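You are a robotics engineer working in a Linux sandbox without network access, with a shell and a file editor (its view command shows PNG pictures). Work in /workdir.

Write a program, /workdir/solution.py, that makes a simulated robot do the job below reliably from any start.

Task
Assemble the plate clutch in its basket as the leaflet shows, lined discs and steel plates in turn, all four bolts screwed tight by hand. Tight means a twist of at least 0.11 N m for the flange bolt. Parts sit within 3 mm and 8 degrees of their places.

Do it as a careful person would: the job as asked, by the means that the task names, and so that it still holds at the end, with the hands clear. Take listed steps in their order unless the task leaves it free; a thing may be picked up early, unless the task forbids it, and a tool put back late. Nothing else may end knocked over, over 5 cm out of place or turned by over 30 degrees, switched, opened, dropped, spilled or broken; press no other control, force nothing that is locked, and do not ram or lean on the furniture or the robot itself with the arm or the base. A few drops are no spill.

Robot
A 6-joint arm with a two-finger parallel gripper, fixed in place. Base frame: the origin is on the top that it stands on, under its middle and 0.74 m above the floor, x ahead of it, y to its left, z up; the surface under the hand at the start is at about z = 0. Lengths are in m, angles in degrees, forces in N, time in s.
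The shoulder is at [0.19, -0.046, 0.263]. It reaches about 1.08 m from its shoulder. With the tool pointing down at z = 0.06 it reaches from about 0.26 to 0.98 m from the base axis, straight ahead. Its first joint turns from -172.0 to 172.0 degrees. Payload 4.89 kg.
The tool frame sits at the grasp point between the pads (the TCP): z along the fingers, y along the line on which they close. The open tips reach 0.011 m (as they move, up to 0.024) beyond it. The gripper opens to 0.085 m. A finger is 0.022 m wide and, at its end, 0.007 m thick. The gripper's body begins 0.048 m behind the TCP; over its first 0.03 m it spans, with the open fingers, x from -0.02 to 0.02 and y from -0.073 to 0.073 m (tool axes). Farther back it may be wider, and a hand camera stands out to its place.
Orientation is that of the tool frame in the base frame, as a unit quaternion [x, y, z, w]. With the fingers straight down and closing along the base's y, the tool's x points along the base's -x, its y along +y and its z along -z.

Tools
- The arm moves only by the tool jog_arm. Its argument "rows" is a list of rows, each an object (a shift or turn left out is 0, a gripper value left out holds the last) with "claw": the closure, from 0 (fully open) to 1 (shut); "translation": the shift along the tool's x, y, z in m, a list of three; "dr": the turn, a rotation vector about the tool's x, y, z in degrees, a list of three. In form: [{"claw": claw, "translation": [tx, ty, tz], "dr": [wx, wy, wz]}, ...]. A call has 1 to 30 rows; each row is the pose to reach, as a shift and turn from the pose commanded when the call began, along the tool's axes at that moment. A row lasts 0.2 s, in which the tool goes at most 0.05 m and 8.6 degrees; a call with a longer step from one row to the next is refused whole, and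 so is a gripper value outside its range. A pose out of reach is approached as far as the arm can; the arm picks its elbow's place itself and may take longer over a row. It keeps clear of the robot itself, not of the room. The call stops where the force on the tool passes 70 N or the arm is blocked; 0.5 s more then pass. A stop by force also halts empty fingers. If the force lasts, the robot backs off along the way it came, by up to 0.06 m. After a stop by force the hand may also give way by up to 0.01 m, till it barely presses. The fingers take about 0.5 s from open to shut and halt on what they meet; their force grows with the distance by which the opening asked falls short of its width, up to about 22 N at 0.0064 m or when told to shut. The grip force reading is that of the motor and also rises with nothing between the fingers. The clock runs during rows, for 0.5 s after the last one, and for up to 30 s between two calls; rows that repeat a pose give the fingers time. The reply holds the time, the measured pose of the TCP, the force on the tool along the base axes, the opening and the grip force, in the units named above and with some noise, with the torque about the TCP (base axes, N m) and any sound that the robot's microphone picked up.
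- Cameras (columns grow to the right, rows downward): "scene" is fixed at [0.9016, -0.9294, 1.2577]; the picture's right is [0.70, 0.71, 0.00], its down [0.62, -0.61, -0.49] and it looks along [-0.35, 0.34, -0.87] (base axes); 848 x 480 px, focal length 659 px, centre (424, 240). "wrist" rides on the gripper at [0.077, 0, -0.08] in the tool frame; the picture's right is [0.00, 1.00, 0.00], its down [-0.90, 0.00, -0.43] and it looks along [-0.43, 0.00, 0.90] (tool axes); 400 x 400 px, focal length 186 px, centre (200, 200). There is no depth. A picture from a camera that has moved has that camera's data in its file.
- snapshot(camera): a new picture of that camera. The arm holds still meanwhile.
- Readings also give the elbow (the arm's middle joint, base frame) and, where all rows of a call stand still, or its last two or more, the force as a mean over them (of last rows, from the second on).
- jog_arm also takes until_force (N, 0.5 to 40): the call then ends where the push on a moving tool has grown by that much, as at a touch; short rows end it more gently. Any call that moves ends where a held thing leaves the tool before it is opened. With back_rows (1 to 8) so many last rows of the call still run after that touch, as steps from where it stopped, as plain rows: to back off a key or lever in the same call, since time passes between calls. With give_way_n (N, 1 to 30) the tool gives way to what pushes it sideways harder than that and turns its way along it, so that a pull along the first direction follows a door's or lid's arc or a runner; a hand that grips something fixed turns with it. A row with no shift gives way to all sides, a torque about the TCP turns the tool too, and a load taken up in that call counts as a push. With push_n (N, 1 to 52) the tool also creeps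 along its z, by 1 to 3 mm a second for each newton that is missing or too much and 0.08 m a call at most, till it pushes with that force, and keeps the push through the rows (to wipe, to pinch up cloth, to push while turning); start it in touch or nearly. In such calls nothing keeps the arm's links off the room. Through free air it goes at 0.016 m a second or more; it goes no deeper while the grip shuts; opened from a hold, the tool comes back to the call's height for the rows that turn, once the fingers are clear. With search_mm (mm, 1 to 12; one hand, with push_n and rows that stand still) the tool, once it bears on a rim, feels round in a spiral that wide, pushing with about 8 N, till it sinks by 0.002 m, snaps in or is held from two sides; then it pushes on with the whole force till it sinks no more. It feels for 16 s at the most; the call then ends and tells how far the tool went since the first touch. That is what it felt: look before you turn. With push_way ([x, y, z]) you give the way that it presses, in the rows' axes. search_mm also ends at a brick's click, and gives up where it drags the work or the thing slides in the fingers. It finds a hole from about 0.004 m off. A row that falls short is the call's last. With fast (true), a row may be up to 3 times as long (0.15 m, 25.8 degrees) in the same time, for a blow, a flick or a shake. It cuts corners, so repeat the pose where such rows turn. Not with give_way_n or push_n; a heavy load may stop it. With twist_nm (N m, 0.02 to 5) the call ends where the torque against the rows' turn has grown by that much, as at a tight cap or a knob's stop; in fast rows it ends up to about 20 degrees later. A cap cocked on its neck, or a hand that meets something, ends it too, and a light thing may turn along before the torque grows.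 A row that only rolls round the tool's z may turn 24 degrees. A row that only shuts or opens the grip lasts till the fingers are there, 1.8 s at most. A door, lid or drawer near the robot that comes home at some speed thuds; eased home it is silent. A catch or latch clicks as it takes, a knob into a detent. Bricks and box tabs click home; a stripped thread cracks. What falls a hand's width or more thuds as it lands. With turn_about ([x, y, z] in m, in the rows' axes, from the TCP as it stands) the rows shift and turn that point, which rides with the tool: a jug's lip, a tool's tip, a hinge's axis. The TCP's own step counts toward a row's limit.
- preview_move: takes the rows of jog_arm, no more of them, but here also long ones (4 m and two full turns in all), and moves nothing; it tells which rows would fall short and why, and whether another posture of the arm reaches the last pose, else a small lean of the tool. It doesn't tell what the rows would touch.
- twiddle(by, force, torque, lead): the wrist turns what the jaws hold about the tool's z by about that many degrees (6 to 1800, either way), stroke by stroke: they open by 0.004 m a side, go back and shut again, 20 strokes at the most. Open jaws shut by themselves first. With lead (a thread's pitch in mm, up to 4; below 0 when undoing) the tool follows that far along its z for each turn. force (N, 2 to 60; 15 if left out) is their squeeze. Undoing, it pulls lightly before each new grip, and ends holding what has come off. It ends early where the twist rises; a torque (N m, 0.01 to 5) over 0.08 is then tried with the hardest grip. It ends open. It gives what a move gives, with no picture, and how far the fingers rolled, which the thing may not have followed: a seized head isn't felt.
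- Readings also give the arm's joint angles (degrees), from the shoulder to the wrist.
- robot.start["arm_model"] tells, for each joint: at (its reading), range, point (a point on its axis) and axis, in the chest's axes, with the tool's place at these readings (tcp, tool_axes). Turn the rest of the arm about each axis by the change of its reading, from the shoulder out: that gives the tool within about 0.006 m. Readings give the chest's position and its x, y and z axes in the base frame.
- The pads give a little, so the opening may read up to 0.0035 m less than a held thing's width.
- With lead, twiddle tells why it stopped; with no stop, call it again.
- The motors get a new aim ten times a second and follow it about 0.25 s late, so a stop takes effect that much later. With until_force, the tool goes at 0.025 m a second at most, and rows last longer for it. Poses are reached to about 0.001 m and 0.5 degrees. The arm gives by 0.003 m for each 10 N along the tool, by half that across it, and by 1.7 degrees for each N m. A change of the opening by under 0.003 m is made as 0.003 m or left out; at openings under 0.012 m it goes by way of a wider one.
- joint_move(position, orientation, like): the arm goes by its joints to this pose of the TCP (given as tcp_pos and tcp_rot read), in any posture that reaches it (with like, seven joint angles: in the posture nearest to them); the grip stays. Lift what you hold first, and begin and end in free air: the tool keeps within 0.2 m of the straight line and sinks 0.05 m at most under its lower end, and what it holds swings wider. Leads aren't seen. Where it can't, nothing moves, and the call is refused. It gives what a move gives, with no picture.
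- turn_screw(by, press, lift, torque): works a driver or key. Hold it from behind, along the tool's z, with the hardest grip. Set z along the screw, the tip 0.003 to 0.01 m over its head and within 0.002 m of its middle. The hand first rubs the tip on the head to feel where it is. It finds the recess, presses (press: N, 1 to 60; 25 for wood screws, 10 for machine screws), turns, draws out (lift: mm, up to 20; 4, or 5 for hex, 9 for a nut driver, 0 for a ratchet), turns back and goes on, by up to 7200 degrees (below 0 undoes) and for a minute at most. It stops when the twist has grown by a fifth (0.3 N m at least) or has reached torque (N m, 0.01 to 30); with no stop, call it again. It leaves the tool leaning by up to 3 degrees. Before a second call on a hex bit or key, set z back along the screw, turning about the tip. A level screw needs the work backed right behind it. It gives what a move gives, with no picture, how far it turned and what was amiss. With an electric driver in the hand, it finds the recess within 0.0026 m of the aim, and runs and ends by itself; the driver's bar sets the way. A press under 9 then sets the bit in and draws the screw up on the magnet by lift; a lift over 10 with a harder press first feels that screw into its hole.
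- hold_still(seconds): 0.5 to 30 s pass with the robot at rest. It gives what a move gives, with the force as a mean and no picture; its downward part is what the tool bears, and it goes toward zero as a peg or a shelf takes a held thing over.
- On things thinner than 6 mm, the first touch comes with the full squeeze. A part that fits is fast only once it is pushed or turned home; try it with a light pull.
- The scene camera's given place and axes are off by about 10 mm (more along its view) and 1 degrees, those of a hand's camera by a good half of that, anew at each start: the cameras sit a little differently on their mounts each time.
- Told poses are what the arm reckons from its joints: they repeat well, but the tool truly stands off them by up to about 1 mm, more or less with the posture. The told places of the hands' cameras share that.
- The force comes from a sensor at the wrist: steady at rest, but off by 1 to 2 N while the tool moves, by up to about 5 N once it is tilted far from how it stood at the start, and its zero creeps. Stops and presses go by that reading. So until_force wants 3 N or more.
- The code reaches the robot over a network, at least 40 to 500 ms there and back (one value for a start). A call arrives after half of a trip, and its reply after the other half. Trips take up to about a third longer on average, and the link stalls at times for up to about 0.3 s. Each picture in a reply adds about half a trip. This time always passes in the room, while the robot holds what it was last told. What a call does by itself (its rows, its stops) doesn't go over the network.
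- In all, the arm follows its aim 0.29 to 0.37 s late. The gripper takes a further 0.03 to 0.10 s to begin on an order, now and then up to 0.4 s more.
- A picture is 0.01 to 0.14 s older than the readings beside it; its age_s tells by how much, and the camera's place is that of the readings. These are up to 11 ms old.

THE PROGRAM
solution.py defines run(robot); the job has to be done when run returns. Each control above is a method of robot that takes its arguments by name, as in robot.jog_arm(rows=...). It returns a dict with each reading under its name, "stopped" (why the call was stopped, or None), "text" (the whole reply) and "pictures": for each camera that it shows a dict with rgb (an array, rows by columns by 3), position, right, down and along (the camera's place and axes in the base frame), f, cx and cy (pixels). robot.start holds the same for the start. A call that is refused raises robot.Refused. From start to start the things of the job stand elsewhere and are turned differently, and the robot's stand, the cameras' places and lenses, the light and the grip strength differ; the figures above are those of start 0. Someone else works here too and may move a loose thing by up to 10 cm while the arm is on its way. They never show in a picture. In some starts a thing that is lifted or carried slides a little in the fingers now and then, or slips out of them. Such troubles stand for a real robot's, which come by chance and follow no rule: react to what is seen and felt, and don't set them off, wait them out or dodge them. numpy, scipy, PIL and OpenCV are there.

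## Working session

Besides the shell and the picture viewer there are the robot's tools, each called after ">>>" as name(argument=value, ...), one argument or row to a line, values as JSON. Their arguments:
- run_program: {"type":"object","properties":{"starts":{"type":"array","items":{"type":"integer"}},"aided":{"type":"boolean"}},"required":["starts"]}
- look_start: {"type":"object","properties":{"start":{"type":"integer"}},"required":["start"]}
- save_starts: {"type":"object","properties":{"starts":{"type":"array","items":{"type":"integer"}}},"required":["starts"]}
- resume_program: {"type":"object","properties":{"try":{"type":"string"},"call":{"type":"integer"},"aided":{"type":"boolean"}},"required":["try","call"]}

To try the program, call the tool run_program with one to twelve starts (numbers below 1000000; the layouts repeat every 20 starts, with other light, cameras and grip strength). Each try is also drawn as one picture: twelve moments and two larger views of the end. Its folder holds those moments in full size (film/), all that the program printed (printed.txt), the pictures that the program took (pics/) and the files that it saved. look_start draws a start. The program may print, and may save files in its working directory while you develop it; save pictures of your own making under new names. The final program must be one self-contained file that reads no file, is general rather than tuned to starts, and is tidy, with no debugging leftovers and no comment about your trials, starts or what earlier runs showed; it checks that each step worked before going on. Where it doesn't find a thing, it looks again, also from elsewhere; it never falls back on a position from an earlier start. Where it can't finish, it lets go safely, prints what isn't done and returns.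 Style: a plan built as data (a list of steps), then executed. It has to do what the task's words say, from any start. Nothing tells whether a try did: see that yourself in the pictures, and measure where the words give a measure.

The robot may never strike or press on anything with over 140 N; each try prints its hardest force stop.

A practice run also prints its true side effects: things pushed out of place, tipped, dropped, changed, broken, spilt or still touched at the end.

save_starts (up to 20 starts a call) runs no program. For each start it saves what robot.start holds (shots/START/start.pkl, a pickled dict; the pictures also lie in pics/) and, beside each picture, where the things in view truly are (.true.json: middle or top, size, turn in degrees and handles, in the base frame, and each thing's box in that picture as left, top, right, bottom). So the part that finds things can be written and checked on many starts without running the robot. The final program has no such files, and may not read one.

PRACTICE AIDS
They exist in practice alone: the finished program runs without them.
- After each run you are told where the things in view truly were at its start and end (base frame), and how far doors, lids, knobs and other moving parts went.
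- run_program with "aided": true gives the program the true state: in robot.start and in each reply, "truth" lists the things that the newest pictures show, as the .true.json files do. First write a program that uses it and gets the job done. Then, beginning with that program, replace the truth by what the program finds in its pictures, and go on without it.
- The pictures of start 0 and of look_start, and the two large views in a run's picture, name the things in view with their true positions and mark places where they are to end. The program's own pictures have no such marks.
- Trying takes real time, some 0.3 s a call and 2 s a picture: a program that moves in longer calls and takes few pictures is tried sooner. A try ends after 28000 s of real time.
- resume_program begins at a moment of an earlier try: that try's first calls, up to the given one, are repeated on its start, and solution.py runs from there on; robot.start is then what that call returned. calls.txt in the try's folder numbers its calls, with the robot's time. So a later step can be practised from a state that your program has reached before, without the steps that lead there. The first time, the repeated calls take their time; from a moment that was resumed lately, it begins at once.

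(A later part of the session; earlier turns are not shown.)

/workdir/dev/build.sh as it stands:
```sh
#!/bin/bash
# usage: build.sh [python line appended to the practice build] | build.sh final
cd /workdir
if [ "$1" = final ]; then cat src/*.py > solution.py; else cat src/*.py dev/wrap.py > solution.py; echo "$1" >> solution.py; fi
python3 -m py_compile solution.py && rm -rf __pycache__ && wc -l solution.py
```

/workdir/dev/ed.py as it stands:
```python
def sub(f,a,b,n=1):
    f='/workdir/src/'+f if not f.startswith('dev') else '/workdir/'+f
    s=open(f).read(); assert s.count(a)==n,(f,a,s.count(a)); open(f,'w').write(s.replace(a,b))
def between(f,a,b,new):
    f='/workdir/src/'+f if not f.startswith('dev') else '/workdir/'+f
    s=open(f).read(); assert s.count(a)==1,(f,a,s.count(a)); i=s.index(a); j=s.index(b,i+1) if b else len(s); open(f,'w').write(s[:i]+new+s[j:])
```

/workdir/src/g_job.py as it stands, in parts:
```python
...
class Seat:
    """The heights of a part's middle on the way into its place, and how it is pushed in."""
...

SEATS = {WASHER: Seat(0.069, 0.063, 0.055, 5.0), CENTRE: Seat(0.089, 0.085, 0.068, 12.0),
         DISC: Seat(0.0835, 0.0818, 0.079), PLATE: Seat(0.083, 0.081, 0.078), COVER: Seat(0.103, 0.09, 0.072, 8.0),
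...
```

```bash
cd /workdir && cat src/d_arm.py; cat dev/inject.py; cat dev/wrap.py
```

```text
# ---------------------------------------------------------------- the arm

OPEN = 0.085
CRUISE = 0.165              # the TCP's height for crossing the bench
CAMERA_OFFSET = 0.077
ROW_SHIFT, ROW_TURN, ROW_ROLL = 0.045, 8.2, 23.9
WRIST_LIMIT = 165.0
FOREARM = 0.047             # its radius at the wrist
COLUMN = np.array([0.06, 0.0, 0.0])     # on the axis of the first joint


class Trouble(Exception):
    """Something did not go as planned; the step may be tried again."""


class Slip(Trouble):
    """The part has left the fingers."""


def claw(width):
    return float(np.clip(1 - width / OPEN, 0, 1))


def wrist_place(frame):
    return frame.apply([0, 0, -0.24])


def shoulder(frame):
    """The bearing of the plane in which the arm bends, with the tool at this frame."""
    out = wrist_place(frame) - COLUMN
    return bearing(out) - np.degrees(np.arcsin(min(1.0, 0.133 / np.hypot(*out[:2]))))


def forearm_end(frame):
    """Where the forearm ends, beside the wrist, with the tool at this frame."""
    aside = heading(shoulder(frame) - 90.0)
    return wrist_place(frame) + 0.127 * aside - 0.1 * unit(np.cross(aside, frame.axes.apply(UP)))


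class Arm:
    """Moves the tool through frames given in the base frame, and keeps the latest reading."""

    def __init__(self, robot):
        self.robot, self.reading = robot, robot.start
        self.aim = self.tool

    @property
    def tool(self):
        return Frame(np.array(self.reading['tcp_pos'], float), Rot.from_quat(self.reading['tcp_rot']))

    @property
    def width(self):
        return float(self.reading['width'])

    @property
    def wrist(self):
        return float(self.reading['joint angles'][-1])

    def row(self, frame, width=None):
        change = self.aim.inv() * frame
        row = dict(translation=change.place.tolist(), dr=change.axes.as_rotvec(degrees=True).tolist())
        return row if width is None else dict(row, claw=claw(width))

    def jog(self, rows, **options):
        """Runs the rows and keeps track of the commanded pose. Returns why they were stopped, if they were."""
        start = self.aim
        end = start * Frame(np.array(rows[-1].get('translation', [0.0] * 3)),
                            Rot.from_rotvec(rows[-1].get('dr', [0.0] * 3), degrees=True))
        self.reading = self.robot.jog_arm(rows=rows, **options)
        stopped, way = self.reading['stopped'], end.place - start.place
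        if stopped and "row's line" in self.reading['text']:
            self.aim = start.toward(end, (self.tool.place - start.place) @ way / max(way @ way, 1e-12))
        elif stopped or 'push_n' in options:
            self.aim = self.tool
        elif 'out of reach' in self.reading['text']:
            self.aim = self.tool
            raise Trouble('the arm fell short of a pose')
        else:
            self.aim = end
        if stopped and 'left the tool' in stopped:
            raise Slip('the part slipped out of the fingers')
        return stopped

    def move(self, *stops, width=None, step=ROW_SHIFT, settle=0):
        """Goes through free air by these frames. Once it has settled for some rows, it reckons from where it stands."""
        path = [self.aim]
        for stop in stops:
            last = path[-1]
            rows = max(np.linalg.norm(stop.place - last.place) / step, last.angle_to(stop) / ROW_TURN)
            count = int(np.ceil(rows - 0.02))
            if count and len(path) > 1 and unit(last.place - path[-2].place) @ unit(stop.place - last.place) < 0.7:
                path.append(last)
            path += [last.toward(stop, (k + 1) / count) for k in range(count)]
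        path = (path[1:] or [stops[-1]]) + [stops[-1]] * settle
        while path:
            count = next((k for k, frame in enumerate(path) if k == 30 or self.aim.angle_to(frame) > 170), len(path))
            stopped = self.jog([self.row(frame, width) for frame in path[:count]])
            if stopped:
                raise Trouble(f'the arm was stopped ({stopped})')
            path = path[count:]
        if settle:
            self.aim = self.tool

    def may_reach(self, target):
        """A quick guess at `reaches`: the wrist keeps off the arm's column and within its range."""
        least = np.interp(target.place[Z], (0.06, 0.12, 0.15, 0.19), (0.283, 0.258, 0.232, 0.215))
        return apart(wrist_place(target), COLUMN) > least and self.way_round(target) is not None

    def way_round(self, target):
        """The turn about the vertical that leads to the target within the wrist's range, or None."""
        wrist = self.wrist + wrap(shoulder(target) - shoulder(self.aim))
        end = wrap(wrist - (target.side - self.aim.side))
        return wrist - end if abs(end) <= WRIST_LIMIT + 5 else None

    def route(self, target, height=CRUISE):
        """The stops on the way to the target: up, across with the fingers pointing down, and down again."""
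        turn = self.way_round(target)
        if turn is None:
            raise Trouble('the wrist cannot turn that far')
        start, end = (frame.at_height(max(frame.place[Z], height)) for frame in (self.aim, target))
        shares = np.linspace(0, 1, 2 + int(abs(turn) / 60))
        across = [Frame.tool(start.toward(end, share).place, start.side + share * turn) for share in shares]
        return [start] + across[start.tilt < 30:len(across) - (end.tilt < 30)] + [end, target]

    def travel(self, target, width=None, height=CRUISE):
        """Crosses the bench to the target, changing the opening only once it is up."""
        first, *rest = self.route(target, height)
        if width is not None and self.aim.place[Z] < height - 0.03:
            self.move(first)
        self.move(first, *rest, width=width, settle=2)

    def reaches(self, target):
        rows = [self.row(frame) for frame in self.route(target)]
        for last, row in zip(rows, rows[1:]):
            turn = np.array(row['dr'])
            row['dr'] = min(turn, turn - 360 * unit(turn), key=lambda same: np.linalg.norm(same - last['dr'])).tolist()
        return 'fall short' not in self.robot.preview_move(rows=rows)['text']

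    def lower(self, target, step, force, way=UP):
        """Comes down along this line to the target, in steps of this length. Returns whether it met something."""
        def above():
            return target.shifted(way * (self.aim.place[Z] - target.place[Z]) / way[Z])

        if apart(above().place, self.aim.place) > 0.0006 or target.angle_to(self.aim) > 1.0:
            self.move(above())
        while self.aim.place[Z] > target.place[Z] + 0.0003:
            start = above()
            count = int(np.ceil((start.place[Z] - target.place[Z]) / step))
            rows = [self.row(start.toward(target, (k + 1) / count)) for k in range(min(count, 30))]
            if self.jog(rows, until_force=force):
                return True
            if count <= 30:
                break
        return False

    def rise(self, height=CRUISE):
        """Goes straight up, slowly at first."""
        self.move(self.aim.at_height(max(height, self.aim.place[Z])), step=0.025)

    def grip(self, *widths):
        """Moves the fingers to these openings in turn. A part that they only nudge on the way has not slipped."""
        for width in widths:
            try:
                self.jog([dict(claw=claw(width))] * 2)
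            except Slip:
                self.jog([dict(claw=claw(width))] * 2)

    def spread(self, width):
        """Moves the fingers to this opening while their tips stay at one height."""
        widths = np.linspace(min(self.width, OPEN), width, 4)[[1, 2, 3, 3]]
        self.jog([self.row(self.aim.shifted((fingertip(step) - fingertip(min(self.width, OPEN))) * UP), step)
                  for step in widths])

    def let_go(self, width):
        """Lets go by moving the fingers to this opening. Their tips come no lower."""
        if width < self.width:
            with suppress(Slip):
                self.spread(width)
        if abs(self.width - width) > 0.003:
            self.grip(width)

    def press(self, force, **options):
        """Presses straight down with this force."""
        self.jog([dict(translation=[0, 0, 0])] * 5, push_n=force, push_way=self.aim.axes.inv().apply(-UP).tolist(),
                 **options)


class Eyes:
    """The hand camera."""

    def __init__(self, arm):
        self.arm, self.mount, self.white = arm, np.zeros(6), np.ones(3)

    def snap(self):
        picture = self.arm.robot.snapshot(camera='wrist')['pictures']['wrist']
        return View(picture, (self.arm.tool, self.arm.width), self.mount, self.white)

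    def look(self, frame, width=None):
        """A picture from this frame of the tool, which has to be clear of everything on the bench."""
        self.arm.travel(frame, width, min(CRUISE, max(frame.place[Z], 0.14)))
        return self.snap()

    def look_down(self, point, height, side=0.0, width=None):
        """A picture with the camera as nearly over the point as the arm can get, and the TCP at this height."""
        out = (point[:3] - CAMERA_OFFSET * heading(side) - COLUMN) * [1, 1, 0]
        place = COLUMN + unit(out) * np.clip(np.linalg.norm(out), 0.265, 0.86) + height * UP
        return self.look(Frame.tool(place, side), width)

    def find_basket(self):
        """Finds the board from afar, then calibrates the camera's mount and colours on the empty basket."""
        arm = self.arm
        arm.move(arm.aim.at_height(max(arm.aim.place[Z], 0.36)), width=OPEN)
        basket, sureness = find_board(View(arm.robot.start['pictures']['scene']))
        for angle in (0, -45, 45, -90, 90):
            if sureness > 0.25:
                break
            wrist = self.look(Frame.tool(0.45 * heading(angle) + 0.42 * UP, angle + 90.0))
            scene = View(arm.robot.snapshot(camera='scene')['pictures']['scene'])
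            basket, sureness = max(find_board(wrist), find_board(scene), key=lambda found: found[1])
        else:
            raise Trouble('the board with the basket is not to be seen')
        ahead = basket[YAW]
        arm.move(*arm.route(Frame.tool(placed([0.03, 0, 0.33], basket), ahead + 180.0), 0.33))
        views = [self.look(Frame.tool(placed([0.03, 0, 0.21], basket), ahead + 180.0))]
        basket = scan(BASKET, basket, views, 0.06, 0.002, heights=np.arange(-0.012, 0.013, 0.006))[0]
        basket[Z] = 0.0
        for side, back, height in ((180, 0.0, 0.115), (90, 0.0, 0.115), (0, 0.0, 0.115), (0, 0.04, 0.14)):
            frame = Frame.tool(basket[:3] - back * heading(ahead + side) + height * UP, ahead + side)
            arm.move(*arm.route(frame, 0.115), settle=1)
            views.append(self.snap())
        self.mount, basket = calibrate(views, basket)
        if score(BASKET, basket, views)[0] < 0.5:
            raise Trouble('the basket does not look as it should')
        floor = placed(np.vstack([arc(radius, 0.045)[:, :3] for radius in (0.022, 0.028, 0.033)]), basket)
        grey = np.median(np.vstack([sample(view.rgb, view.project(floor)) for view in views[1:]]), axis=0)
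        self.white = grey / grey.mean()
        return basket



import os as _os, re as _re
_START = int(_re.search(r'start(\d+)', _os.getcwd()).group(1)); _rng = np.random.default_rng(_START)
if _START % 2: PLAN = [PLAN[k] for k in (0, 1, 2)]; _DROPS = {WASHER: 2, CENTRE: 0, DISC: 1, PLATE: 1, COVER: 2}
else: PLAN = [PLAN[k] for k in (0, 1, 2, 11, 12, 13, 14, 15, 16)]; _DROPS = {SPRING: 3, BOLT: 3}
Job.screw = lambda s, p: log('# would screw')
class _Drop(Slip): pass
def _drop(s):
    if not getattr(s, '_arm_drop', False): return
    s._arm_drop = False; part = s.held.part; _DROPS[part] -= 1; arm = s.arm
    if part in RINGS: arm.move(arm.aim.shifted(-0.033 * UP).turned(7.0))
    else:
        centred = _rng.random() < (0.35 if isinstance(part, Turned) else 0.4 if part is WASHER else 0.6)
        off = 0.001 if centred else _rng.uniform(0.005, 0.04 if part.name != 'splined centre' and part is not COVER else 0.02)
        way = _rng.uniform(0, 360)
        if isinstance(part, Flat) and _DROPS[part] == 0: off, way = _rng.uniform(0.05, 0.16), _rng.uniform(-35, 25)
        arm.move(arm.aim.shifted(off * heading(way) + _rng.uniform(0, 0.018) * UP), settle=1)
        log('# DROP', part.name, 'off %.0f' % (off * 1000))
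    arm.let_go(s.held.hold.after); raise _Drop('dropped on purpose')
_hook(Hand, 'check_hold', after=lambda s, r: _drop(s))
_hook(Hand, 'insert', lambda s, *a: setattr(s, '_arm_drop', _DROPS.get(s.held.part, 0) > 0 and (s.held.frame.tilt < 30 or s.held.part is WASHER) and (s.held.part is not SPRING or len(s.sprung) >= 3 - _DROPS[SPRING])))
_nos = [0]
def _rec(s, r, t=None):
    if isinstance(t, _Drop): s.stale = False
    _nos[0] = _nos[0] + 1 if str(t).startswith('no ') else 0
    if _nos[0] > 2: _nos[0] = 0; raise RuntimeError('giving up')
_hook(Hand, 'recover', after=_rec)
_ins = Hand.insert
def _insert(s, *a):
    try: return _ins(s, *a)
    finally: s._arm_drop = False
Hand.insert = _insert


import pickle as _pk, time as _tm, traceback as _tb
_LOG = open('log.txt', 'w', buffering=1)
_print = print
def log(*a): _print(*a, file=_LOG)
def print(*a): log('PRINT', *a); _print(*a)
np.set_printoptions(suppress=True, linewidth=250, precision=1)
_NM={'centre washer':WASHER,'splined centre':CENTRE,'lined disc':DISC,'toothed steel plate':PLATE,'spring cover':COVER,'push piece':PUSH_PIECE,'blue spring':SPRING,'flange bolt':BOLT}
def _p(pose): return None if pose is None else np.array(pose,float) * [1000, 1000, 1000, 1, 1, 1]
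class Spy:
    truth = None
    def __init__(s, robot):
        s.robot = robot; s.start = robot.start; s.Refused = robot.Refused; s.n = 0; s.last = robot.start
    def __getattr__(s, name):
        def call(**kw):
            s.n += 1
            r = getattr(s.robot, name)(**kw)
            if name == 'snapshot':
                pic = dict(r['pictures'][kw['camera']]); Spy.truth = r.get('truth')
                pic.update({k: s.last[k] for k in ('tcp_pos', 'tcp_rot', 'width')}, truth=r.get('truth'))
                _pk.dump(pic, open(f'p{s.n:03d}.pkl', 'wb')); log(s.n, 'SNAP')
            elif name == 'preview_move': log(s.n, 'preview', r['text'][:110].replace('\n', ' '))
            else:
                s.last = r
                std = ('time','tcp_pos','tcp_rot','ft_force','wrist_torque','width','grasp_force','joint angles','elbow','joints allow','chest','mean force')
                extra = [l[:70] for l in r['text'].split('\n') if not l.startswith(std)]
                f = Frame(np.array(r['tcp_pos']), Rot.from_quat(r['tcp_rot']))
                log(s.n, 't%.0f' % r['time'], len(kw.get('rows', [])), *[f'{k[:5]}={v}' for k, v in kw.items() if k not in ('rows', 'push_way')], (f.place * 1000).round(1), 's%.0f l%.0f' % (wrap(f.side), f.tilt), 'j%.0f' % r['joint angles'][-1], 'F', r['ft_force'], 'Tz', r['wrist_torque'][2], 'w%.1f' % (r['width'] * 1000), 'g%.0f' % r['grasp_force'], *extra)
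            return r
        return call
def _err(part, pose):
    ts = [t for t in Spy.truth or [] if _NM.get(t['name']) is part]
    if not ts or pose is None: return ''
    t = min(ts, key=lambda t: np.linalg.norm(t['centre'] - pose[:3]))
    return f"err {(pose[:3] - t['centre']) * 1000} yaw {wrap(pose[YAW] - t['yaw'], getattr(part, 'period', 360)):.1f} tilt {t['tilt']}"
def _hook(cls, name, before=None, after=None):
    old = getattr(cls, name)
    def new(self, *a, **k):
        if before: before(self, *a, **k)
        r = old(self, *a, **k)
        if after: after(self, r, *a, **k)
        return r
    setattr(cls, name, new)
def _things(b): return ' | '.join(f'{t.part.name[-6:]} {_p(t.pose)[:5].round().astype(int).tolist()} {t.sureness:.2f}' for t in b.things)
_hook(Eyes, 'find_basket', after=lambda s, r: log('# CAL', s.mount * 1000, _p(r)))
_hook(Hand, 'survey', lambda s, xs, ys: log('# survey', len(xs)), lambda s, r, *a: log('# things', _things(s.bench)))
_hook(Hand, 'search_basket', lambda s, p: log('# search basket'), lambda s, r, p: log('# astray', [(_p(t.pose), round(t.sureness, 2), _err(p, t.pose)) for t in s.astray(p)], [(t['centre'], t['tilt']) for t in Spy.truth or [] if _NM.get(t['name']) is p and s.bench.in_basket(t['centre'])]))
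_hook(Hand, 'look_closely', lambda s, p: log('# closely', p[:3] * 1000), lambda s, r, p: log('# near', [(t.part.name, _p(t.pose), round(t.sureness, 2), _err(t.part, t.pose)) for t in s.bench.things if apart(t.pose, p) < 0.04]))
_hook(Hand, 'take', lambda s, t, o: log('# take', t.part.name, _p(t.pose), 'awk %.1f' % o.awkward, 'side %.0f tilt %.0f' % (wrap(o.frame.side), o.frame.tilt), 'room %.1f' % (1000 * clearance(o.frame, (o.hold.before,), s.bench.solids(s.bench.under(t), t), 0))))
_hook(Bench, 'confirm', after=lambda s, r, t, v: log('# confirm', _p(r), _err(t.part, r)))
_hook(Hand, 'measure_held', lambda s: setattr(s, '_was', (s.arm.tool * s.held.frame).pose), lambda s, r: log('# held', _p((s.arm.tool * s.held.frame).pose - s._was), _err(s.held.part, (s.arm.tool * s.held.frame).pose)))
def _peek(s):
    if s.held and isinstance(s.held.part, Turned) and getattr(s, '_peek', False):
        s._peek = False; s.eyes.snap(); pose = (s.arm.tool * s.held.frame).pose
        log('# small held', _p(pose), _err(s.held.part, pose))
_hook(Hand, 'check_hold', after=lambda s, r: _peek(s))
_hook(Hand, 'insert', lambda s, *a: setattr(s, '_peek', Spy.truth is not None))
_hook(Hand, 'slide', lambda s, t: log('# slide', _p(t.pose)))
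_hook(Hand, 'abandon', lambda s: log('# abandon'))
_hook(Job, 'coax', lambda s, r: log('# coax'))
_hook(Hand, 'lay_down', lambda s: log('# lay down'))
_hook(Hand, 'insert', lambda s, *a: log('# insert', s.held.part.name, _p(s.held.frame.pose)), lambda s, r, *a: log('# inserted'))
_hook(Job, 'measure_posts', after=lambda s, r, v: log('# centre', _p(s.centre), _err(CENTRE, s.centre), s.filled))
_hook(Job, 'tighten', after=lambda s, r: log('# tight', r))
_perform, _run = perform, run
def perform(job, step, troubles):
    log('#### STEP', step.name, job.arm.robot.n)
    _save(job, step)
    check = step.check
    def checked(job, step):
        r = check(job, step)
        log('# check', r, [(t['centre'], t['tilt']) for t in Spy.truth or [] if _NM.get(t['name']) is step.part and job.bench.in_basket(t['centre'])], [_p(t.pose) for t in job.bench.things if job.bench.in_basket(t.pose)] if job.bench else '')
        return r
    return _perform(job, Step(step.name, step.action, checked, step.part, step.height, step.count), troubles)
_PARTS = [WASHER, CENTRE, DISC, PLATE, COVER, PUSH_PIECE, SPRING, BOLT]
def _save(job, step):
    b = job.bench
    if b is None: return
    _pk.dump(dict(step=step.name, call=job.arm.robot.n, mount=job.eyes.mount, white=job.eyes.white, basket=b.basket, top=b.top, walls=b.walls, fittings=b.fittings, ledges=b.ledges, home=[(_PARTS.index(t.part), t.pose) for t in b.home], loose=[b.loose[p] for p in _PARTS],
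                  things=[(_PARTS.index(t.part), t.pose, t.sureness) for t in b.things], stale=job.stale, centre=job.centre, sprung=job.sprung, bolted=job.bolted),
             open(f'state{[s.name for s in PLAN].index(step.name):02d}.pkl', 'wb'))
def _load(job, f):
    d = _pk.load(open(f, 'rb')); b = job.bench = Bench(d['basket']); job.eyes.mount, job.eyes.white = d['mount'], d['white']
    b.top, b.walls, b.fittings = d['top'], d['walls'], d['fittings']; b.ledges = d['ledges']; b.home = [Thing(_PARTS[k], p) for k, p in d['home']]; b.loose = dict(zip(_PARTS, d['loose'])); b.things = [Thing(_PARTS[k], p, s) for k, p, s in d['things']]
    job.stale, job.centre, job.sprung, job.bolted = d['stale'], d['centre'], d['sprung'], d['bolted']; job.filled = set(job.bolted)
    return [s.name for s in PLAN].index(d['step'])
RESUME, UNTIL = None, 99
def run(robot):
    global PLAN
    try:
        robot = Spy(robot)
        job, troubles = Job(robot), (Trouble, robot.Refused)
        first = _load(job, RESUME) if RESUME else 0
        left = list(PLAN)[first:UNTIL]
        while left and perform(job, left[0], troubles): left.pop(0)
        try: job.stand_clear()
        except troubles as t: print('standing clear', t)
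        print('LEFT', [s.name for s in left][:1], 'time', job.arm.reading['time'])
    except Exception:
        log(_tb.format_exc()); print('CRASH', _tb.format_exc()[-300:])
```

```bash
cd /workdir && grep -v SNAP runs/044_start145/log.txt | grep -v preview | awk '/# insert centre washer/{c++} c>=3' | cut -c1-230 | head -120
```

```text
# insert centre washer [-12.3   0.   19.9 140.4  37.6 153.3]
147 t277 22 [ 349.9 -419.3  144.9] s120 l45 j-5 F [3.7, -1.4, 0.1] Tz 0.22 w38.2 g18
# held [-0.2 -0.3 -1.4  0.  -0.  -0.1] err [ 0.1  0.1 -3.3] yaw 164.1 tilt 7
149 t280 10 until=3.0 [ 350.3 -419.1   96.4] s120 l45 j-5 F [3.3, -1.5, 0.1] Tz 0.18 w38.2 g16
150 t282 14 until=3.5 [ 350.8 -419.1   89. ] s120 l45 j-5 F [3.5, -1.1, 0.3] Tz 0.22 w38.2 g17 stopped in row 9: the force on the tool changed by as much as was aske
151 t284 1 [ 350.5 -419.2   95.6] s120 l45 j-5 F [3.6, -1.3, -0.5] Tz 0.2 w38.2 g17
152 t286 12 until=5.0 [ 350.3 -419.3   87.8] s120 l45 j-5 F [2.9, -1.6, 0.1] Tz 0.2 w38.2 g17 stopped in row 9: the force on the tool changed by as much as was aske
153 t287 1 [ 351.2 -419.    95. ] s120 l45 j-5 F [3.3, -1.2, -0.2] Tz 0.19 w38.2 g17
154 t290 12 until=5.0 [ 351.  -419.7   87.2] s120 l45 j-5 F [3.3, -1.8, 0.2] Tz 0.24 w38.2 g17 stopped in row 9: the force on the tool changed by as much as was aske
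155 t291 2 [ 351.5 -419.1   87.5] s120 l45 j-5 F [3.5, -1.4, -0.1] Tz 0.22 w49.0 g0
156 t293 3 [ 351.4 -419.   145.6] s120 l45 j-5 F [3.5, -1.6, 0.3] Tz 0.19 w49.0 g0
# inserted
157 t299 27 [ 270.2 -415.1  125.9] s-0 l0 j100 F [0.0, -0.4, 0.2] Tz 0.02 w49.0 g0
# check False [([0.347, -0.417, 0.062], 53)] []
# search basket
159 t302 7 [ 270.4 -414.6  124.4] s-0 l0 j100 F [-0.2, -0.3, 0.0] Tz 0.01 w49.0 g0
161 t305 6 [ 310.4 -464.2  140.5] s0 l0 j104 F [-0.5, -0.5, 0.2] Tz 0.0 w49.0 g0
163 t307 5 [ 309.3 -365.1  139.5] s0 l0 j106 F [0.0, -1.1, 0.1] Tz 0.0 w49.0 g0
# astray [(array([ 346.7, -416.6,   60.6,    0. ,   44. ,   30.2]), 0.79, 'err [-0.3  0.4 -1.4] yaw -164.0 tilt 53')] [([0.347, -0.417, 0.062], 53)]
# take centre washer [ 346.7 -416.6   60.6    0.    44.    30.2] awk 2.2 side -40 tilt 24 room 8.5
166 t322 13 [ 354.1 -422.5  109.9] s-40 l24 j156 F [1.5, -0.9, 0.5] Tz 0.0 w49.0 g0
167 t325 8 until=4.0 [ 353.2 -422.4   75. ] s-40 l24 j157 F [1.2, -0.8, 0.7] Tz 0.0 w49.0 g0
168 t326 2 [ 353.4 -422.5   75. ] s-40 l24 j157 F [1.2, -1.1, 0.7] Tz -0.03 w37.4 g18
169 t328 4 [ 353.3 -422.1  165.1] s-40 l24 j157 F [1.4, -0.5, 0.0] Tz 0.0 w37.4 g18
# insert centre washer [  -2.4    0.    16.8  -30.6  -24.3 -166.3]
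171 t332 16 [ 342.4 -417.5  138.3] s32 l27 j61 F [1.0, -0.4, -0.3] Tz 0.06 w37.4 g18
# held [-1.3 -0.2 -0.9  0.1 -0.1 -0.2] err [-0.2  0.4 -2.5] yaw -166.0 tilt 1
173 t334 1 [ 343.5 -418.1  138.2] s32 l28 j61 F [1.0, -0.1, 0.0] Tz 0.04 w37.4 g18
174 t337 10 until=3.0 [ 343.4 -417.6   88.9] s32 l27 j61 F [1.1, -0.7, 0.1] Tz 0.08 w37.4 g18
175 t339 10 until=3.5 [ 343.2 -417.4   83.4] s32 l28 j61 F [1.5, -0.4, 0.9] Tz 0.08 w37.4 g18 stopped in row 6: the force on the tool changed by as much as was aske
176 t344 5 push_=5.0 searc=3 [ 342.6 -415.5   79.4] s32 l27 j62 F [1.1, -1.8, -0.3] Tz 0.07 w37.4 g18 the tool went since the first touch: [-0.0009, 0.0019, -0.004] stopped in row 5: it sank and bears again, or is held from two si
177 t346 2 [ 342.5 -415.3   79.6] s32 l27 j62 F [1.0, -0.6, -0.3] Tz 0.08 w48.2 g0
178 t347 3 [ 342.4 -415.5  145.6] s32 l27 j62 F [1.2, -0.6, -0.1] Tz 0.07 w48.2 g0
# inserted
179 t350 10 [ 270.2 -414.9  126.2] s0 l0 j100 F [0.1, -0.7, 0.5] Tz 0.01 w48.2 g0
# check False [([0.346, -0.412, 0.062], 44)] []
# search basket
181 t353 7 [ 270.  -414.5  124.8] s0 l0 j100 F [-0.3, -0.8, 0.2] Tz 0.0 w48.2 g0
183 t355 6 [ 310.4 -464.9  139.7] s0 l0 j104 F [-0.5, -0.4, 0.0] Tz 0.01 w48.2 g0
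185 t358 5 [ 309.9 -364.6  139.9] s0 l0 j107 F [-0.3, -0.8, 0.1] Tz 0.01 w48.2 g0
# astray [(array([ 345. , -411.8,   61. ,   -0. ,   32.4,  -28.5]), 0.73, 'err [-1.   0.2 -1. ] yaw 126.0 tilt 44')] [([0.346, -0.412, 0.062], 44)]
# take centre washer [ 345.  -411.8   61.    -0.    32.4  -28.5] awk 1.8 side 45 tilt 12 room 9.5
188 t373 13 [ 348.4 -408.8  111.8] s45 l12 j70 F [-0.7, -0.9, 0.2] Tz 0.02 w48.2 g0
189 t375 8 until=4.0 [ 348.8 -407.9   76.5] s45 l12 j70 F [-0.8, -0.2, 0.3] Tz 0.04 w48.2 g0
190 t377 2 [ 348.9 -408.3   76.7] s45 l12 j70 F [-0.8, -0.5, 0.0] Tz 0.04 w37.4 g20
191 t378 4 [ 348.6 -408.2  164.8] s45 l12 j70 F [-0.9, -0.4, -0.3] Tz 0.02 w37.4 g20
# insert centre washer [ -1.9   0.   16.4  40.5 -24.  160.5]
193 t384 20 [ 351.4 -419.6  137. ] s127 l31 j-12 F [1.9, -1.0, 0.4] Tz 0.03 w37.4 g20
# held [ 0.3 -1.2 -0.5  0.   0.2  0.1] err [-0.3 -0.4 -2.6] yaw 135.1 tilt 4
195 t385 1 [ 350.3 -419.2  137.3] s127 l31 j-12 F [2.2, -1.1, 0.2] Tz 0.04 w37.4 g20
196 t388 10 until=3.0 [ 350.4 -419.2   87.8] s127 l31 j-12 F [2.1, -1.2, 0.3] Tz 0.06 w37.4 g20
197 t391 10 until=3.5 [ 350.5 -419.4   80.6] s127 l31 j-12 F [2.1, -1.0, 0.2] Tz 0.05 w37.4 g20 stopped in row 8: the force on the tool changed by as much as was aske
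198 t392 1 [ 350.6 -419.1   87. ] s127 l31 j-12 F [1.9, -0.9, 0.3] Tz 0.02 w37.4 g20
199 t394 9 until=5.0 [ 350.4 -419.3   79.6] s127 l31 j-12 F [2.3, -1.3, 0.4] Tz 0.05 w37.4 g20 stopped in row 9: the force on the tool changed by as much as was aske
200 t396 1 [ 351.8 -419.3   86.5] s127 l31 j-12 F [2.1, -1.0, 0.3] Tz 0.03 w37.4 g20
201 t398 9 until=5.0 [ 351.4 -419.9   78.6] s127 l31 j-12 F [2.3, -0.9, 0.3] Tz 0.08 w37.4 g20 stopped in row 9: the force on the tool changed by as much as was aske
202 t399 1 [ 351.3 -418.8   86.4] s127 l31 j-12 F [2.1, -0.9, -0.1] Tz 0.05 w37.4 g20
203 t402 9 until=5.0 [ 351.2 -419.5   77.6] s127 l31 j-12 F [1.3, -1.6, 0.7] Tz 0.06 w37.4 g20 stopped in row 9: the force on the tool changed by as much as was aske
204 t404 2 [ 351.8 -418.6   77.7] s127 l31 j-12 F [2.1, -0.7, 0.5] Tz 0.06 w48.2 g0
205 t405 3 [ 351.6 -418.4  145.4] s127 l31 j-12 F [2.0, -1.0, 0.2] Tz 0.04 w48.2 g0
# inserted
206 t412 27 [ 269.9 -415.3  125.3] s0 l0 j100 F [-0.3, -0.7, 0.3] Tz 0.01 w48.2 g0
# check False [([0.347, -0.417, 0.062], 53)] []
# search basket
208 t414 7 [ 270.3 -414.5  125.2] s0 l0 j100 F [-0.4, -0.4, 0.3] Tz 0.01 w48.2 g0
210 t417 6 [ 310.6 -464.6  139.9] s-0 l0 j104 F [-0.3, -0.4, 0.4] Tz -0.01 w48.2 g0
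212 t419 5 [ 309.7 -365.4  140.5] s0 l0 j107 F [0.0, -1.0, 0.0] Tz 0.0 w48.2 g0
# astray [(array([ 346.5, -416.5,   60.5,    0. ,   43.7,   30.2]), 0.79, 'err [-0.5  0.5 -1.5] yaw 65.0 tilt 53')] [([0.347, -0.417, 0.062], 53)]
# take centre washer [ 346.5 -416.5   60.5    0.    43.7   30.2] awk 2.2 side -40 tilt 24 room 8.5
215 t435 13 [ 354.  -421.9  108.9] s-40 l24 j156 F [1.5, -0.8, 0.1] Tz 0.01 w48.2 g0
216 t436 1 [ 353.6 -422.4  108.7] s-40 l24 j157 F [1.4, -0.5, 0.2] Tz 0.03 w48.2 g0
217 t439 7 until=4.0 [ 354.  -422.8   75.2] s-40 l24 j157 F [1.6, -1.1, 0.3] Tz 0.0 w48.2 g0
218 t440 2 [ 354.  -422.8   75.3] s-40 l24 j157 F [4.6, -2.2, 0.4] Tz -0.01 w37.4 g18
219 t442 4 [ 353.7 -422.6  165.6] s-40 l24 j157 F [1.3, -0.9, 0.2] Tz -0.02 w37.4 g18
# insert centre washer [  -3.     0.    17.4  -30.7  -24.1 -166.4]
221 t447 16 [ 342.5 -417.5  139. ] s32 l27 j62 F [1.8, -0.1, 0.1] Tz 0.06 w37.4 g18
# held [-1.3 -0.1 -1.3  0.  -0.2 -0. ] err [-1.2  0.3 -3.2] yaw 44.9 tilt 1
223 t448 1 [ 344.1 -417.   139. ] s32 l27 j62 F [1.3, -0.4, -0.1] Tz 0.07 w37.4 g17
224 t451 10 until=3.0 [ 344.  -417.3   90.6] s32 l27 j62 F [1.2, -0.6, 0.0] Tz 0.07 w37.4 g18
225 t454 12 until=3.5 [ 344.1 -417.6   84.3] s32 l27 j62 F [1.6, -0.5, 0.5] Tz 0.1 w37.4 g18 stopped in row 8: the force on the tool changed by as much as was aske
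226 t458 5 push_=5.0 searc=3 [ 341.6 -416.5   78.4] s32 l27 j62 F [0.7, -0.7, 0.9] Tz 0.03 w37.4 g18 the tool went since the first touch: [-0.0023, 0.001, -0.0061] stopped in row 5: it sank and bears again, or is held from two sid
227 t460 2 [ 341.5 -416.5   78.4] s32 l27 j62 F [1.1, -0.1, 0.3] Tz 0.05 w48.2 g0
228 t461 3 [ 341.8 -415.9  145. ] s32 l27 j62 F [1.3, 0.2, -0.2] Tz 0.02 w48.2 g0
# inserted
229 t464 10 [ 270.  -414.7  125. ] s0 l0 j100 F [-0.3, -0.5, 0.1] Tz 0.02 w48.2 g0
# check False [([0.345, -0.414, 0.064], 32)] []
# search basket
231 t467 7 [ 270.5 -415.   124.7] s-0 l0 j100 F [0.0, -0.6, 0.4] Tz 0.01 w48.2 g0
233 t470 6 [ 310.7 -463.9  140.5] s-0 l0 j104 F [-0.4, 0.0, 0.1] Tz 0.01 w48.2 g0
235 t472 5 [ 309.3 -365.2  140. ] s0 l0 j106 F [-0.3, -0.5, 0.4] Tz 0.0 w48.2 g0
# astray [(array([ 345.3, -413.6,   63. ,    0. ,   29.4,  -16.5]), 0.75, 'err [ 0.3  0.4 -1. ] yaw -13.0 tilt 32')] [([0.345, -0.414, 0.064], 32)]
# take centre washer [ 345.3 -413.6   63.     0.    29.4  -16.5] awk 1.5 side 30 tilt 12 room 10.0
238 t485 11 [ 349.5 -411.4  113.6] s30 l12 j86 F [-0.6, -0.6, 0.4] Tz 0.0 w48.2 g0
239 t488 8 until=4.0 [ 349.7 -411.2   77.8] s30 l12 j86 F [-0.6, -0.6, 0.4] Tz 0.01 w48.2 g0
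240 t489 2 [ 349.6 -411.2   77.7] s30 l12 j85 F [-0.2, -0.3, 0.3] Tz 0.01 w37.4 g18
241 t491 4 [ 349.8 -411.2  164.6] s30 l12 j85 F [-0.1, -0.9, 0.0] Tz -0.02 w37.4 g18
# insert centre washer [ -1.8   0.   15.4  27.5 -18.9 169.4]
243 t494 10 [ 343.  -414.4  136.6] s-4 l22 j103 F [0.1, -0.3, -0.1] Tz 0.05 w37.4 g17
# held [-1.7  1.1 -2.2 -0.1 -0.1 -0. ] err [-0.8  0.6 -2.6] yaw -12.3 tilt 5
245 t496 1 [ 344.7 -415.1  136.4] s-4 l22 j103 F [0.0, 0.1, -0.3] Tz 0.02 w37.4 g18
246 t499 10 until=3.0 [ 344.7 -415.2   89.2] s-4 l22 j103 F [0.6, -0.2, 0.3] Tz 0.03 w37.4 g18
247 t502 10 until=3.5 [ 344.8 -415.5   81.5] s-4 l22 j103 F [0.0, 0.1, 0.1] Tz 0.01 w37.4 g18 stopped in row 9: the force on the tool changed by as much as was aske
248 t507 5 push_=5.0 searc=3 [ 342.2 -417.7   73.4] s-4 l22 j103 F [0.3, 0.1, 0.0] Tz 0.01 w28.8 g0 the tool went since the first touch: [-0.0026, -0.0021, -0.0077] stopped in row 5: the held thing left the tool; the commanded pos
PRINT centre washer: the part slipped out of the fingers
249 t509 4 [ 342.3 -417.5  165.5] s-4 l22 j103 F [0.1, -0.2, -0.4] Tz 0.02 w28.8 g0
250 t511 7 [ 270.5 -415.2  125.3] s0 l0 j100 F [0.1, -0.5, 0.4] Tz 0.01 w49.7 g0
# check False [([0.344, -0.421, 0.061], 57)] []
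# survey 2
252 t513 1 [ 270.3 -414.8  164.5] s0 l0 j100 F [0.0, -0.7, 0.1] Tz 0.0 w49.7 g0
253 t516 9 [ 300.4 -714.6  191. ] s0 l0 j98 F [0.0, -0.1, 0.3] Tz 0.01 w85.3 g0
255 t518 7 [ 300.6 -514.7  189. ] s-0 l0 j102 F [0.0, -0.9, 0.4] Tz 0.0 w85.3 g0
257 t521 7 [ 299.2 -314.4  189.1] s0 l0 j107 F [-0.3, -0.9, 0.3] Tz 0.0 w85.3 g0
259 t524 7 [ 299.1 -114.6  190.1] s0 l0 j124 F [0.1, -1.1, -0.1] Tz 0.0 w85.3 g0
261 t526 6 [ 470.8 -114.1  190.8] s0 l0 j146 F [-0.2, -0.1, 0.3] Tz 0.0 w85.3 g0
263 t529 7 [ 468.8 -315.3  189.5] s0 l0 j127 F [-0.3, -0.5, -0.2] Tz 0.0 w85.3 g0
265 t532 7 [ 470.1 -514.8  190.4] s0 l0 j117 F [-0.4, -0.1, 0.1] Tz 0.01 w85.3 g0
267 t535 7 [ 469.6 -713.6  189.6] s-0 l0 j111 F [-0.2, -0.6, 0.3] Tz 0.01 w85.3 g0
# things d disc [336, -770, 26, 0, 0] 0.67 | d disc [507, -770, 26, 0, 0] 0.76 | d disc [336, -626, 26, 0, 0] 0.77 | d disc [507, -626, 26, 0, 0] 0.77 |  cover [506, -60, 27, 2, 0] 0.81 |  plate [507, -204, 25, 0, 0] 0.76 |  plate
# search basket
269 t545 13 [ 269.7 -415.3  124.3] s0 l0 j100 F [-0.3, -0.2, 0.5] Tz 0.0 w50.4 g0
```

```bash
cd /workdir && for r in runs/031_* runs/04[0-4]_*; do echo $r; grep -v SNAP $r/log.txt | grep -v preview | grep -A5 '# insert centre washer' | grep -E '# held|until=3.5|# insert c' | cut -c1-150 | head -3; done 2>/dev/null | head -100
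```

```text
runs/031_start124
# insert centre washer [   0.5    0.    19.2   -0.    -0.  -180. ]
# held [-0.1 -0.2  0.1  0.   0.   0. ] err [-0.3  0.6  0.4] yaw -90.1 tilt 1
40 t76 19 until=3.5 [ 346.7 -414.4   67.1] s-0 l0 j109 F [-0.5, 0.5, 0.5] Tz 0.01 w38.0 g40
runs/031_start125
# insert centre washer [   0.1    0.    19.6   -0.    -0.  -180. ]
# held [-0.  -0.4  0.2 -0.   0.   0. ] err [-1.2 -0.3  0.4] yaw -90.1 tilt 1
runs/031_start127
# insert centre washer [   0.1    0.    20.1    0.    -0.3 -180. ]
# held [ 1.3 -0.7  1.6  0.   0.1 -0. ] err [ 1.3 -1.2  1.2] yaw -90.1 tilt 1
40 t74 19 until=3.5 [ 346.3 -414.8   68.3] s-0 l0 j109 F [0.7, -0.2, 1.0] Tz 0.0 w38.0 g24 stopped in row 19: the force on the tool changed by as much
runs/031_start129
# insert centre washer [   0.2    0.    19.2    0.    -0.2 -179.7]
# held [-0.2  0.8  0.3  0.   0.   0. ] err [-0.1 -0.1  0.6] yaw -90.0 tilt 1
41 t74 19 until=3.5 [ 297.4 -415.6   67.5] s-0 l0 j104 F [1.3, 0.5, 1.6] Tz -0.01 w38.0 g31
runs/031_start131
# insert centre washer [ -0.    0.   20.6   0.2   0.3 179.9]
# held [-0.4 -0.6 -0.5  0.  -0.   0. ] err [-0.4  0.4 -0.5] yaw -89.7 tilt 1
41 t77 19 until=3.5 [ 347.7 -364.6   69.5] s-0 l0 j112 F [-0.2, -0.1, 0.0] Tz -0.02 w37.9 g23
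runs/031_start133
# insert centre washer [  -0.5    0.    19.7   -0.     0.  -179.9]
# held [ 0.1 -0.7  0.2 -0.   0.   0. ] err [-0.9  0.3  0.2] yaw -89.9 tilt 1
41 t74 19 until=3.5 [ 346.9 -365.1   67.9] s-0 l0 j112 F [0.4, -0.2, 0.1] Tz 0.01 w37.9 g28
runs/031_start136
# insert centre washer [  -0.3    0.    20.   -15.1    0.  -179.9]
# held [-0.2 -0.1  0.1  0.  -0.  -0. ] err [-0.5 -0.2 -0.2] yaw -90.1 tilt 0
40 t74 19 until=3.5 [ 346.9 -365.4   70.4] s-0 l0 j112 F [0.0, 0.6, 0.2] Tz 0.02 w38.0 g38 stopped in row 19: the force on the tool changed by as much
runs/031_start137
# insert centre washer [ -0.1   0.   19.  -14.7  -0.1 179.5]
# held [ 1.7  0.7  1.8  0.  -0.2 -0. ] err [1.4 0.5 1.1] yaw -95.1 tilt 1
67 t142 19 until=3.5 [ 246.2 -415.8   85.6] s0 l1 j97 F [1.1, 0.6, 0.4] Tz 0.0 w37.6 g24 stopped in row 5: the force on the tool changed by as much as
runs/040_start141
# insert centre washer [  -0.4    0.    16.9    0.1   -0.1 -179.9]
# insert centre washer [  -9.3    0.    23.8   -0.   -52.  -180. ]
# insert centre washer [-10.7   0.   21.6 120.6  27.  142.5]
runs/040_start143
# insert centre washer [  -0.3    0.    17.3    0.1    0.2 -180. ]
# insert centre washer [ -10.2    0.    21.3  179.7   52.2 -180. ]
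runs/040_start145
# insert centre washer [   0.1    0.    17.2    0.3   -0.2 -179.9]
# insert centre washer [  -0.8    0.    17.1  -33.6  -38.4 -158. ]
# insert centre washer [ -7.5   0.   24.7  93.1   4.1 128.3]
runs/040_start147
# insert centre washer [  -0.2    0.    17.1    0.2   -0.  -180. ]
# insert centre washer [ -10.1    0.    21.4 -130.2   33.  -147.3]
# insert centre washer [ -0.2   0.   17.1  19.8 -47.4 164.3]
runs/040_start149
# insert centre washer [  0.    0.   16.8   0.2   0.  179.7]
# insert centre washer [ -8.7   0.   23.5 109.4  23.3 132. ]
runs/040_start155
# insert centre washer [  0.2   0.   17.1  -0.    0.3 179.9]
# insert centre washer [  -0.3    0.    16.4  -45.1  -42.9 -144.1]
# insert centre washer [ -10.6    0.    20.8  -89.8   -0.2 -134.8]
runs/041_start155
runs/042_start155
runs/043_start141
# insert centre washer [   0.     0.    16.4    0.5   -0.2 -179.8]
runs/043_start143
# insert centre washer [  -0.     0.    16.4    0.2    0.5 -179.9]
# insert centre washer [ -9.9   0.   21.9 179.8  52.  179.9]
runs/043_start145
# insert centre washer [  -0.6    0.    16.1    0.    -0.  -180. ]
# insert centre washer [  -2.7    0.    16.8  -34.1  -24.8 -165. ]
# insert centre washer [-11.    0.   21.1 120.3  26.8 142.2]
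runs/043_start147
# insert centre washer [   0.     0.    16.2   -0.    -0.2 -179.8]
# insert centre washer [ -11.1    0.    19.9 -130.    33.1 -146.9]
runs/043_start149
# insert centre washer [   0.7    0.    15.7    0.6    0.3 -179.7]
# insert centre washer [  1.3   0.   16.2 -90.   -0.2 163. ]
runs/043_start155
# insert centre washer [ -0.    0.   16.   -0.    0.2 179.8]
runs/044_start141
# insert centre washer [   0.2    0.    16.2   -0.2    0.1 -179.9]
# insert centre washer [-10.    0.   22.6  33.5 -40.1 157.1]
# insert centre washer [ -2.8   0.   17.2  58.  -13.  158.7]
runs/044_start145
# insert centre washer [  -0.1    0.    16.6    0.     0.1 -179.8]
# insert centre washer [  -2.5    0.    17.7  -33.9  -25.3 -164.7]
# insert centre washer [-12.3   0.   19.9 140.4  37.6 153.3]
runs/044_start147
# insert centre washer [  -0.3    0.    16.5    0.3    0.3 -180. ]
# insert centre washer [ -11.     0.    20.  -125.5   30.3 -144.8]
```

```bash
cd /workdir && python - <<'E'
exec(open('dev/ed.py').read())
sub('g_job.py','Seat(0.069, 0.063, 0.055, 5.0)','Seat(0.069, 0.06, 0.055, 5.0)')
E
dev/build.sh "" && tail -5 solution.py && python -c "import ast;ast.parse(open('solution.py').read())" && cp -r src dev/src_045
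```

```text
2068 solution.py
        except troubles as t: print('standing clear', t)
        print('LEFT', [s.name for s in left][:1], 'time', job.arm.reading['time'])
    except Exception:
        log(_tb.format_exc()); print('CRASH', _tb.format_exc()[-300:])
```

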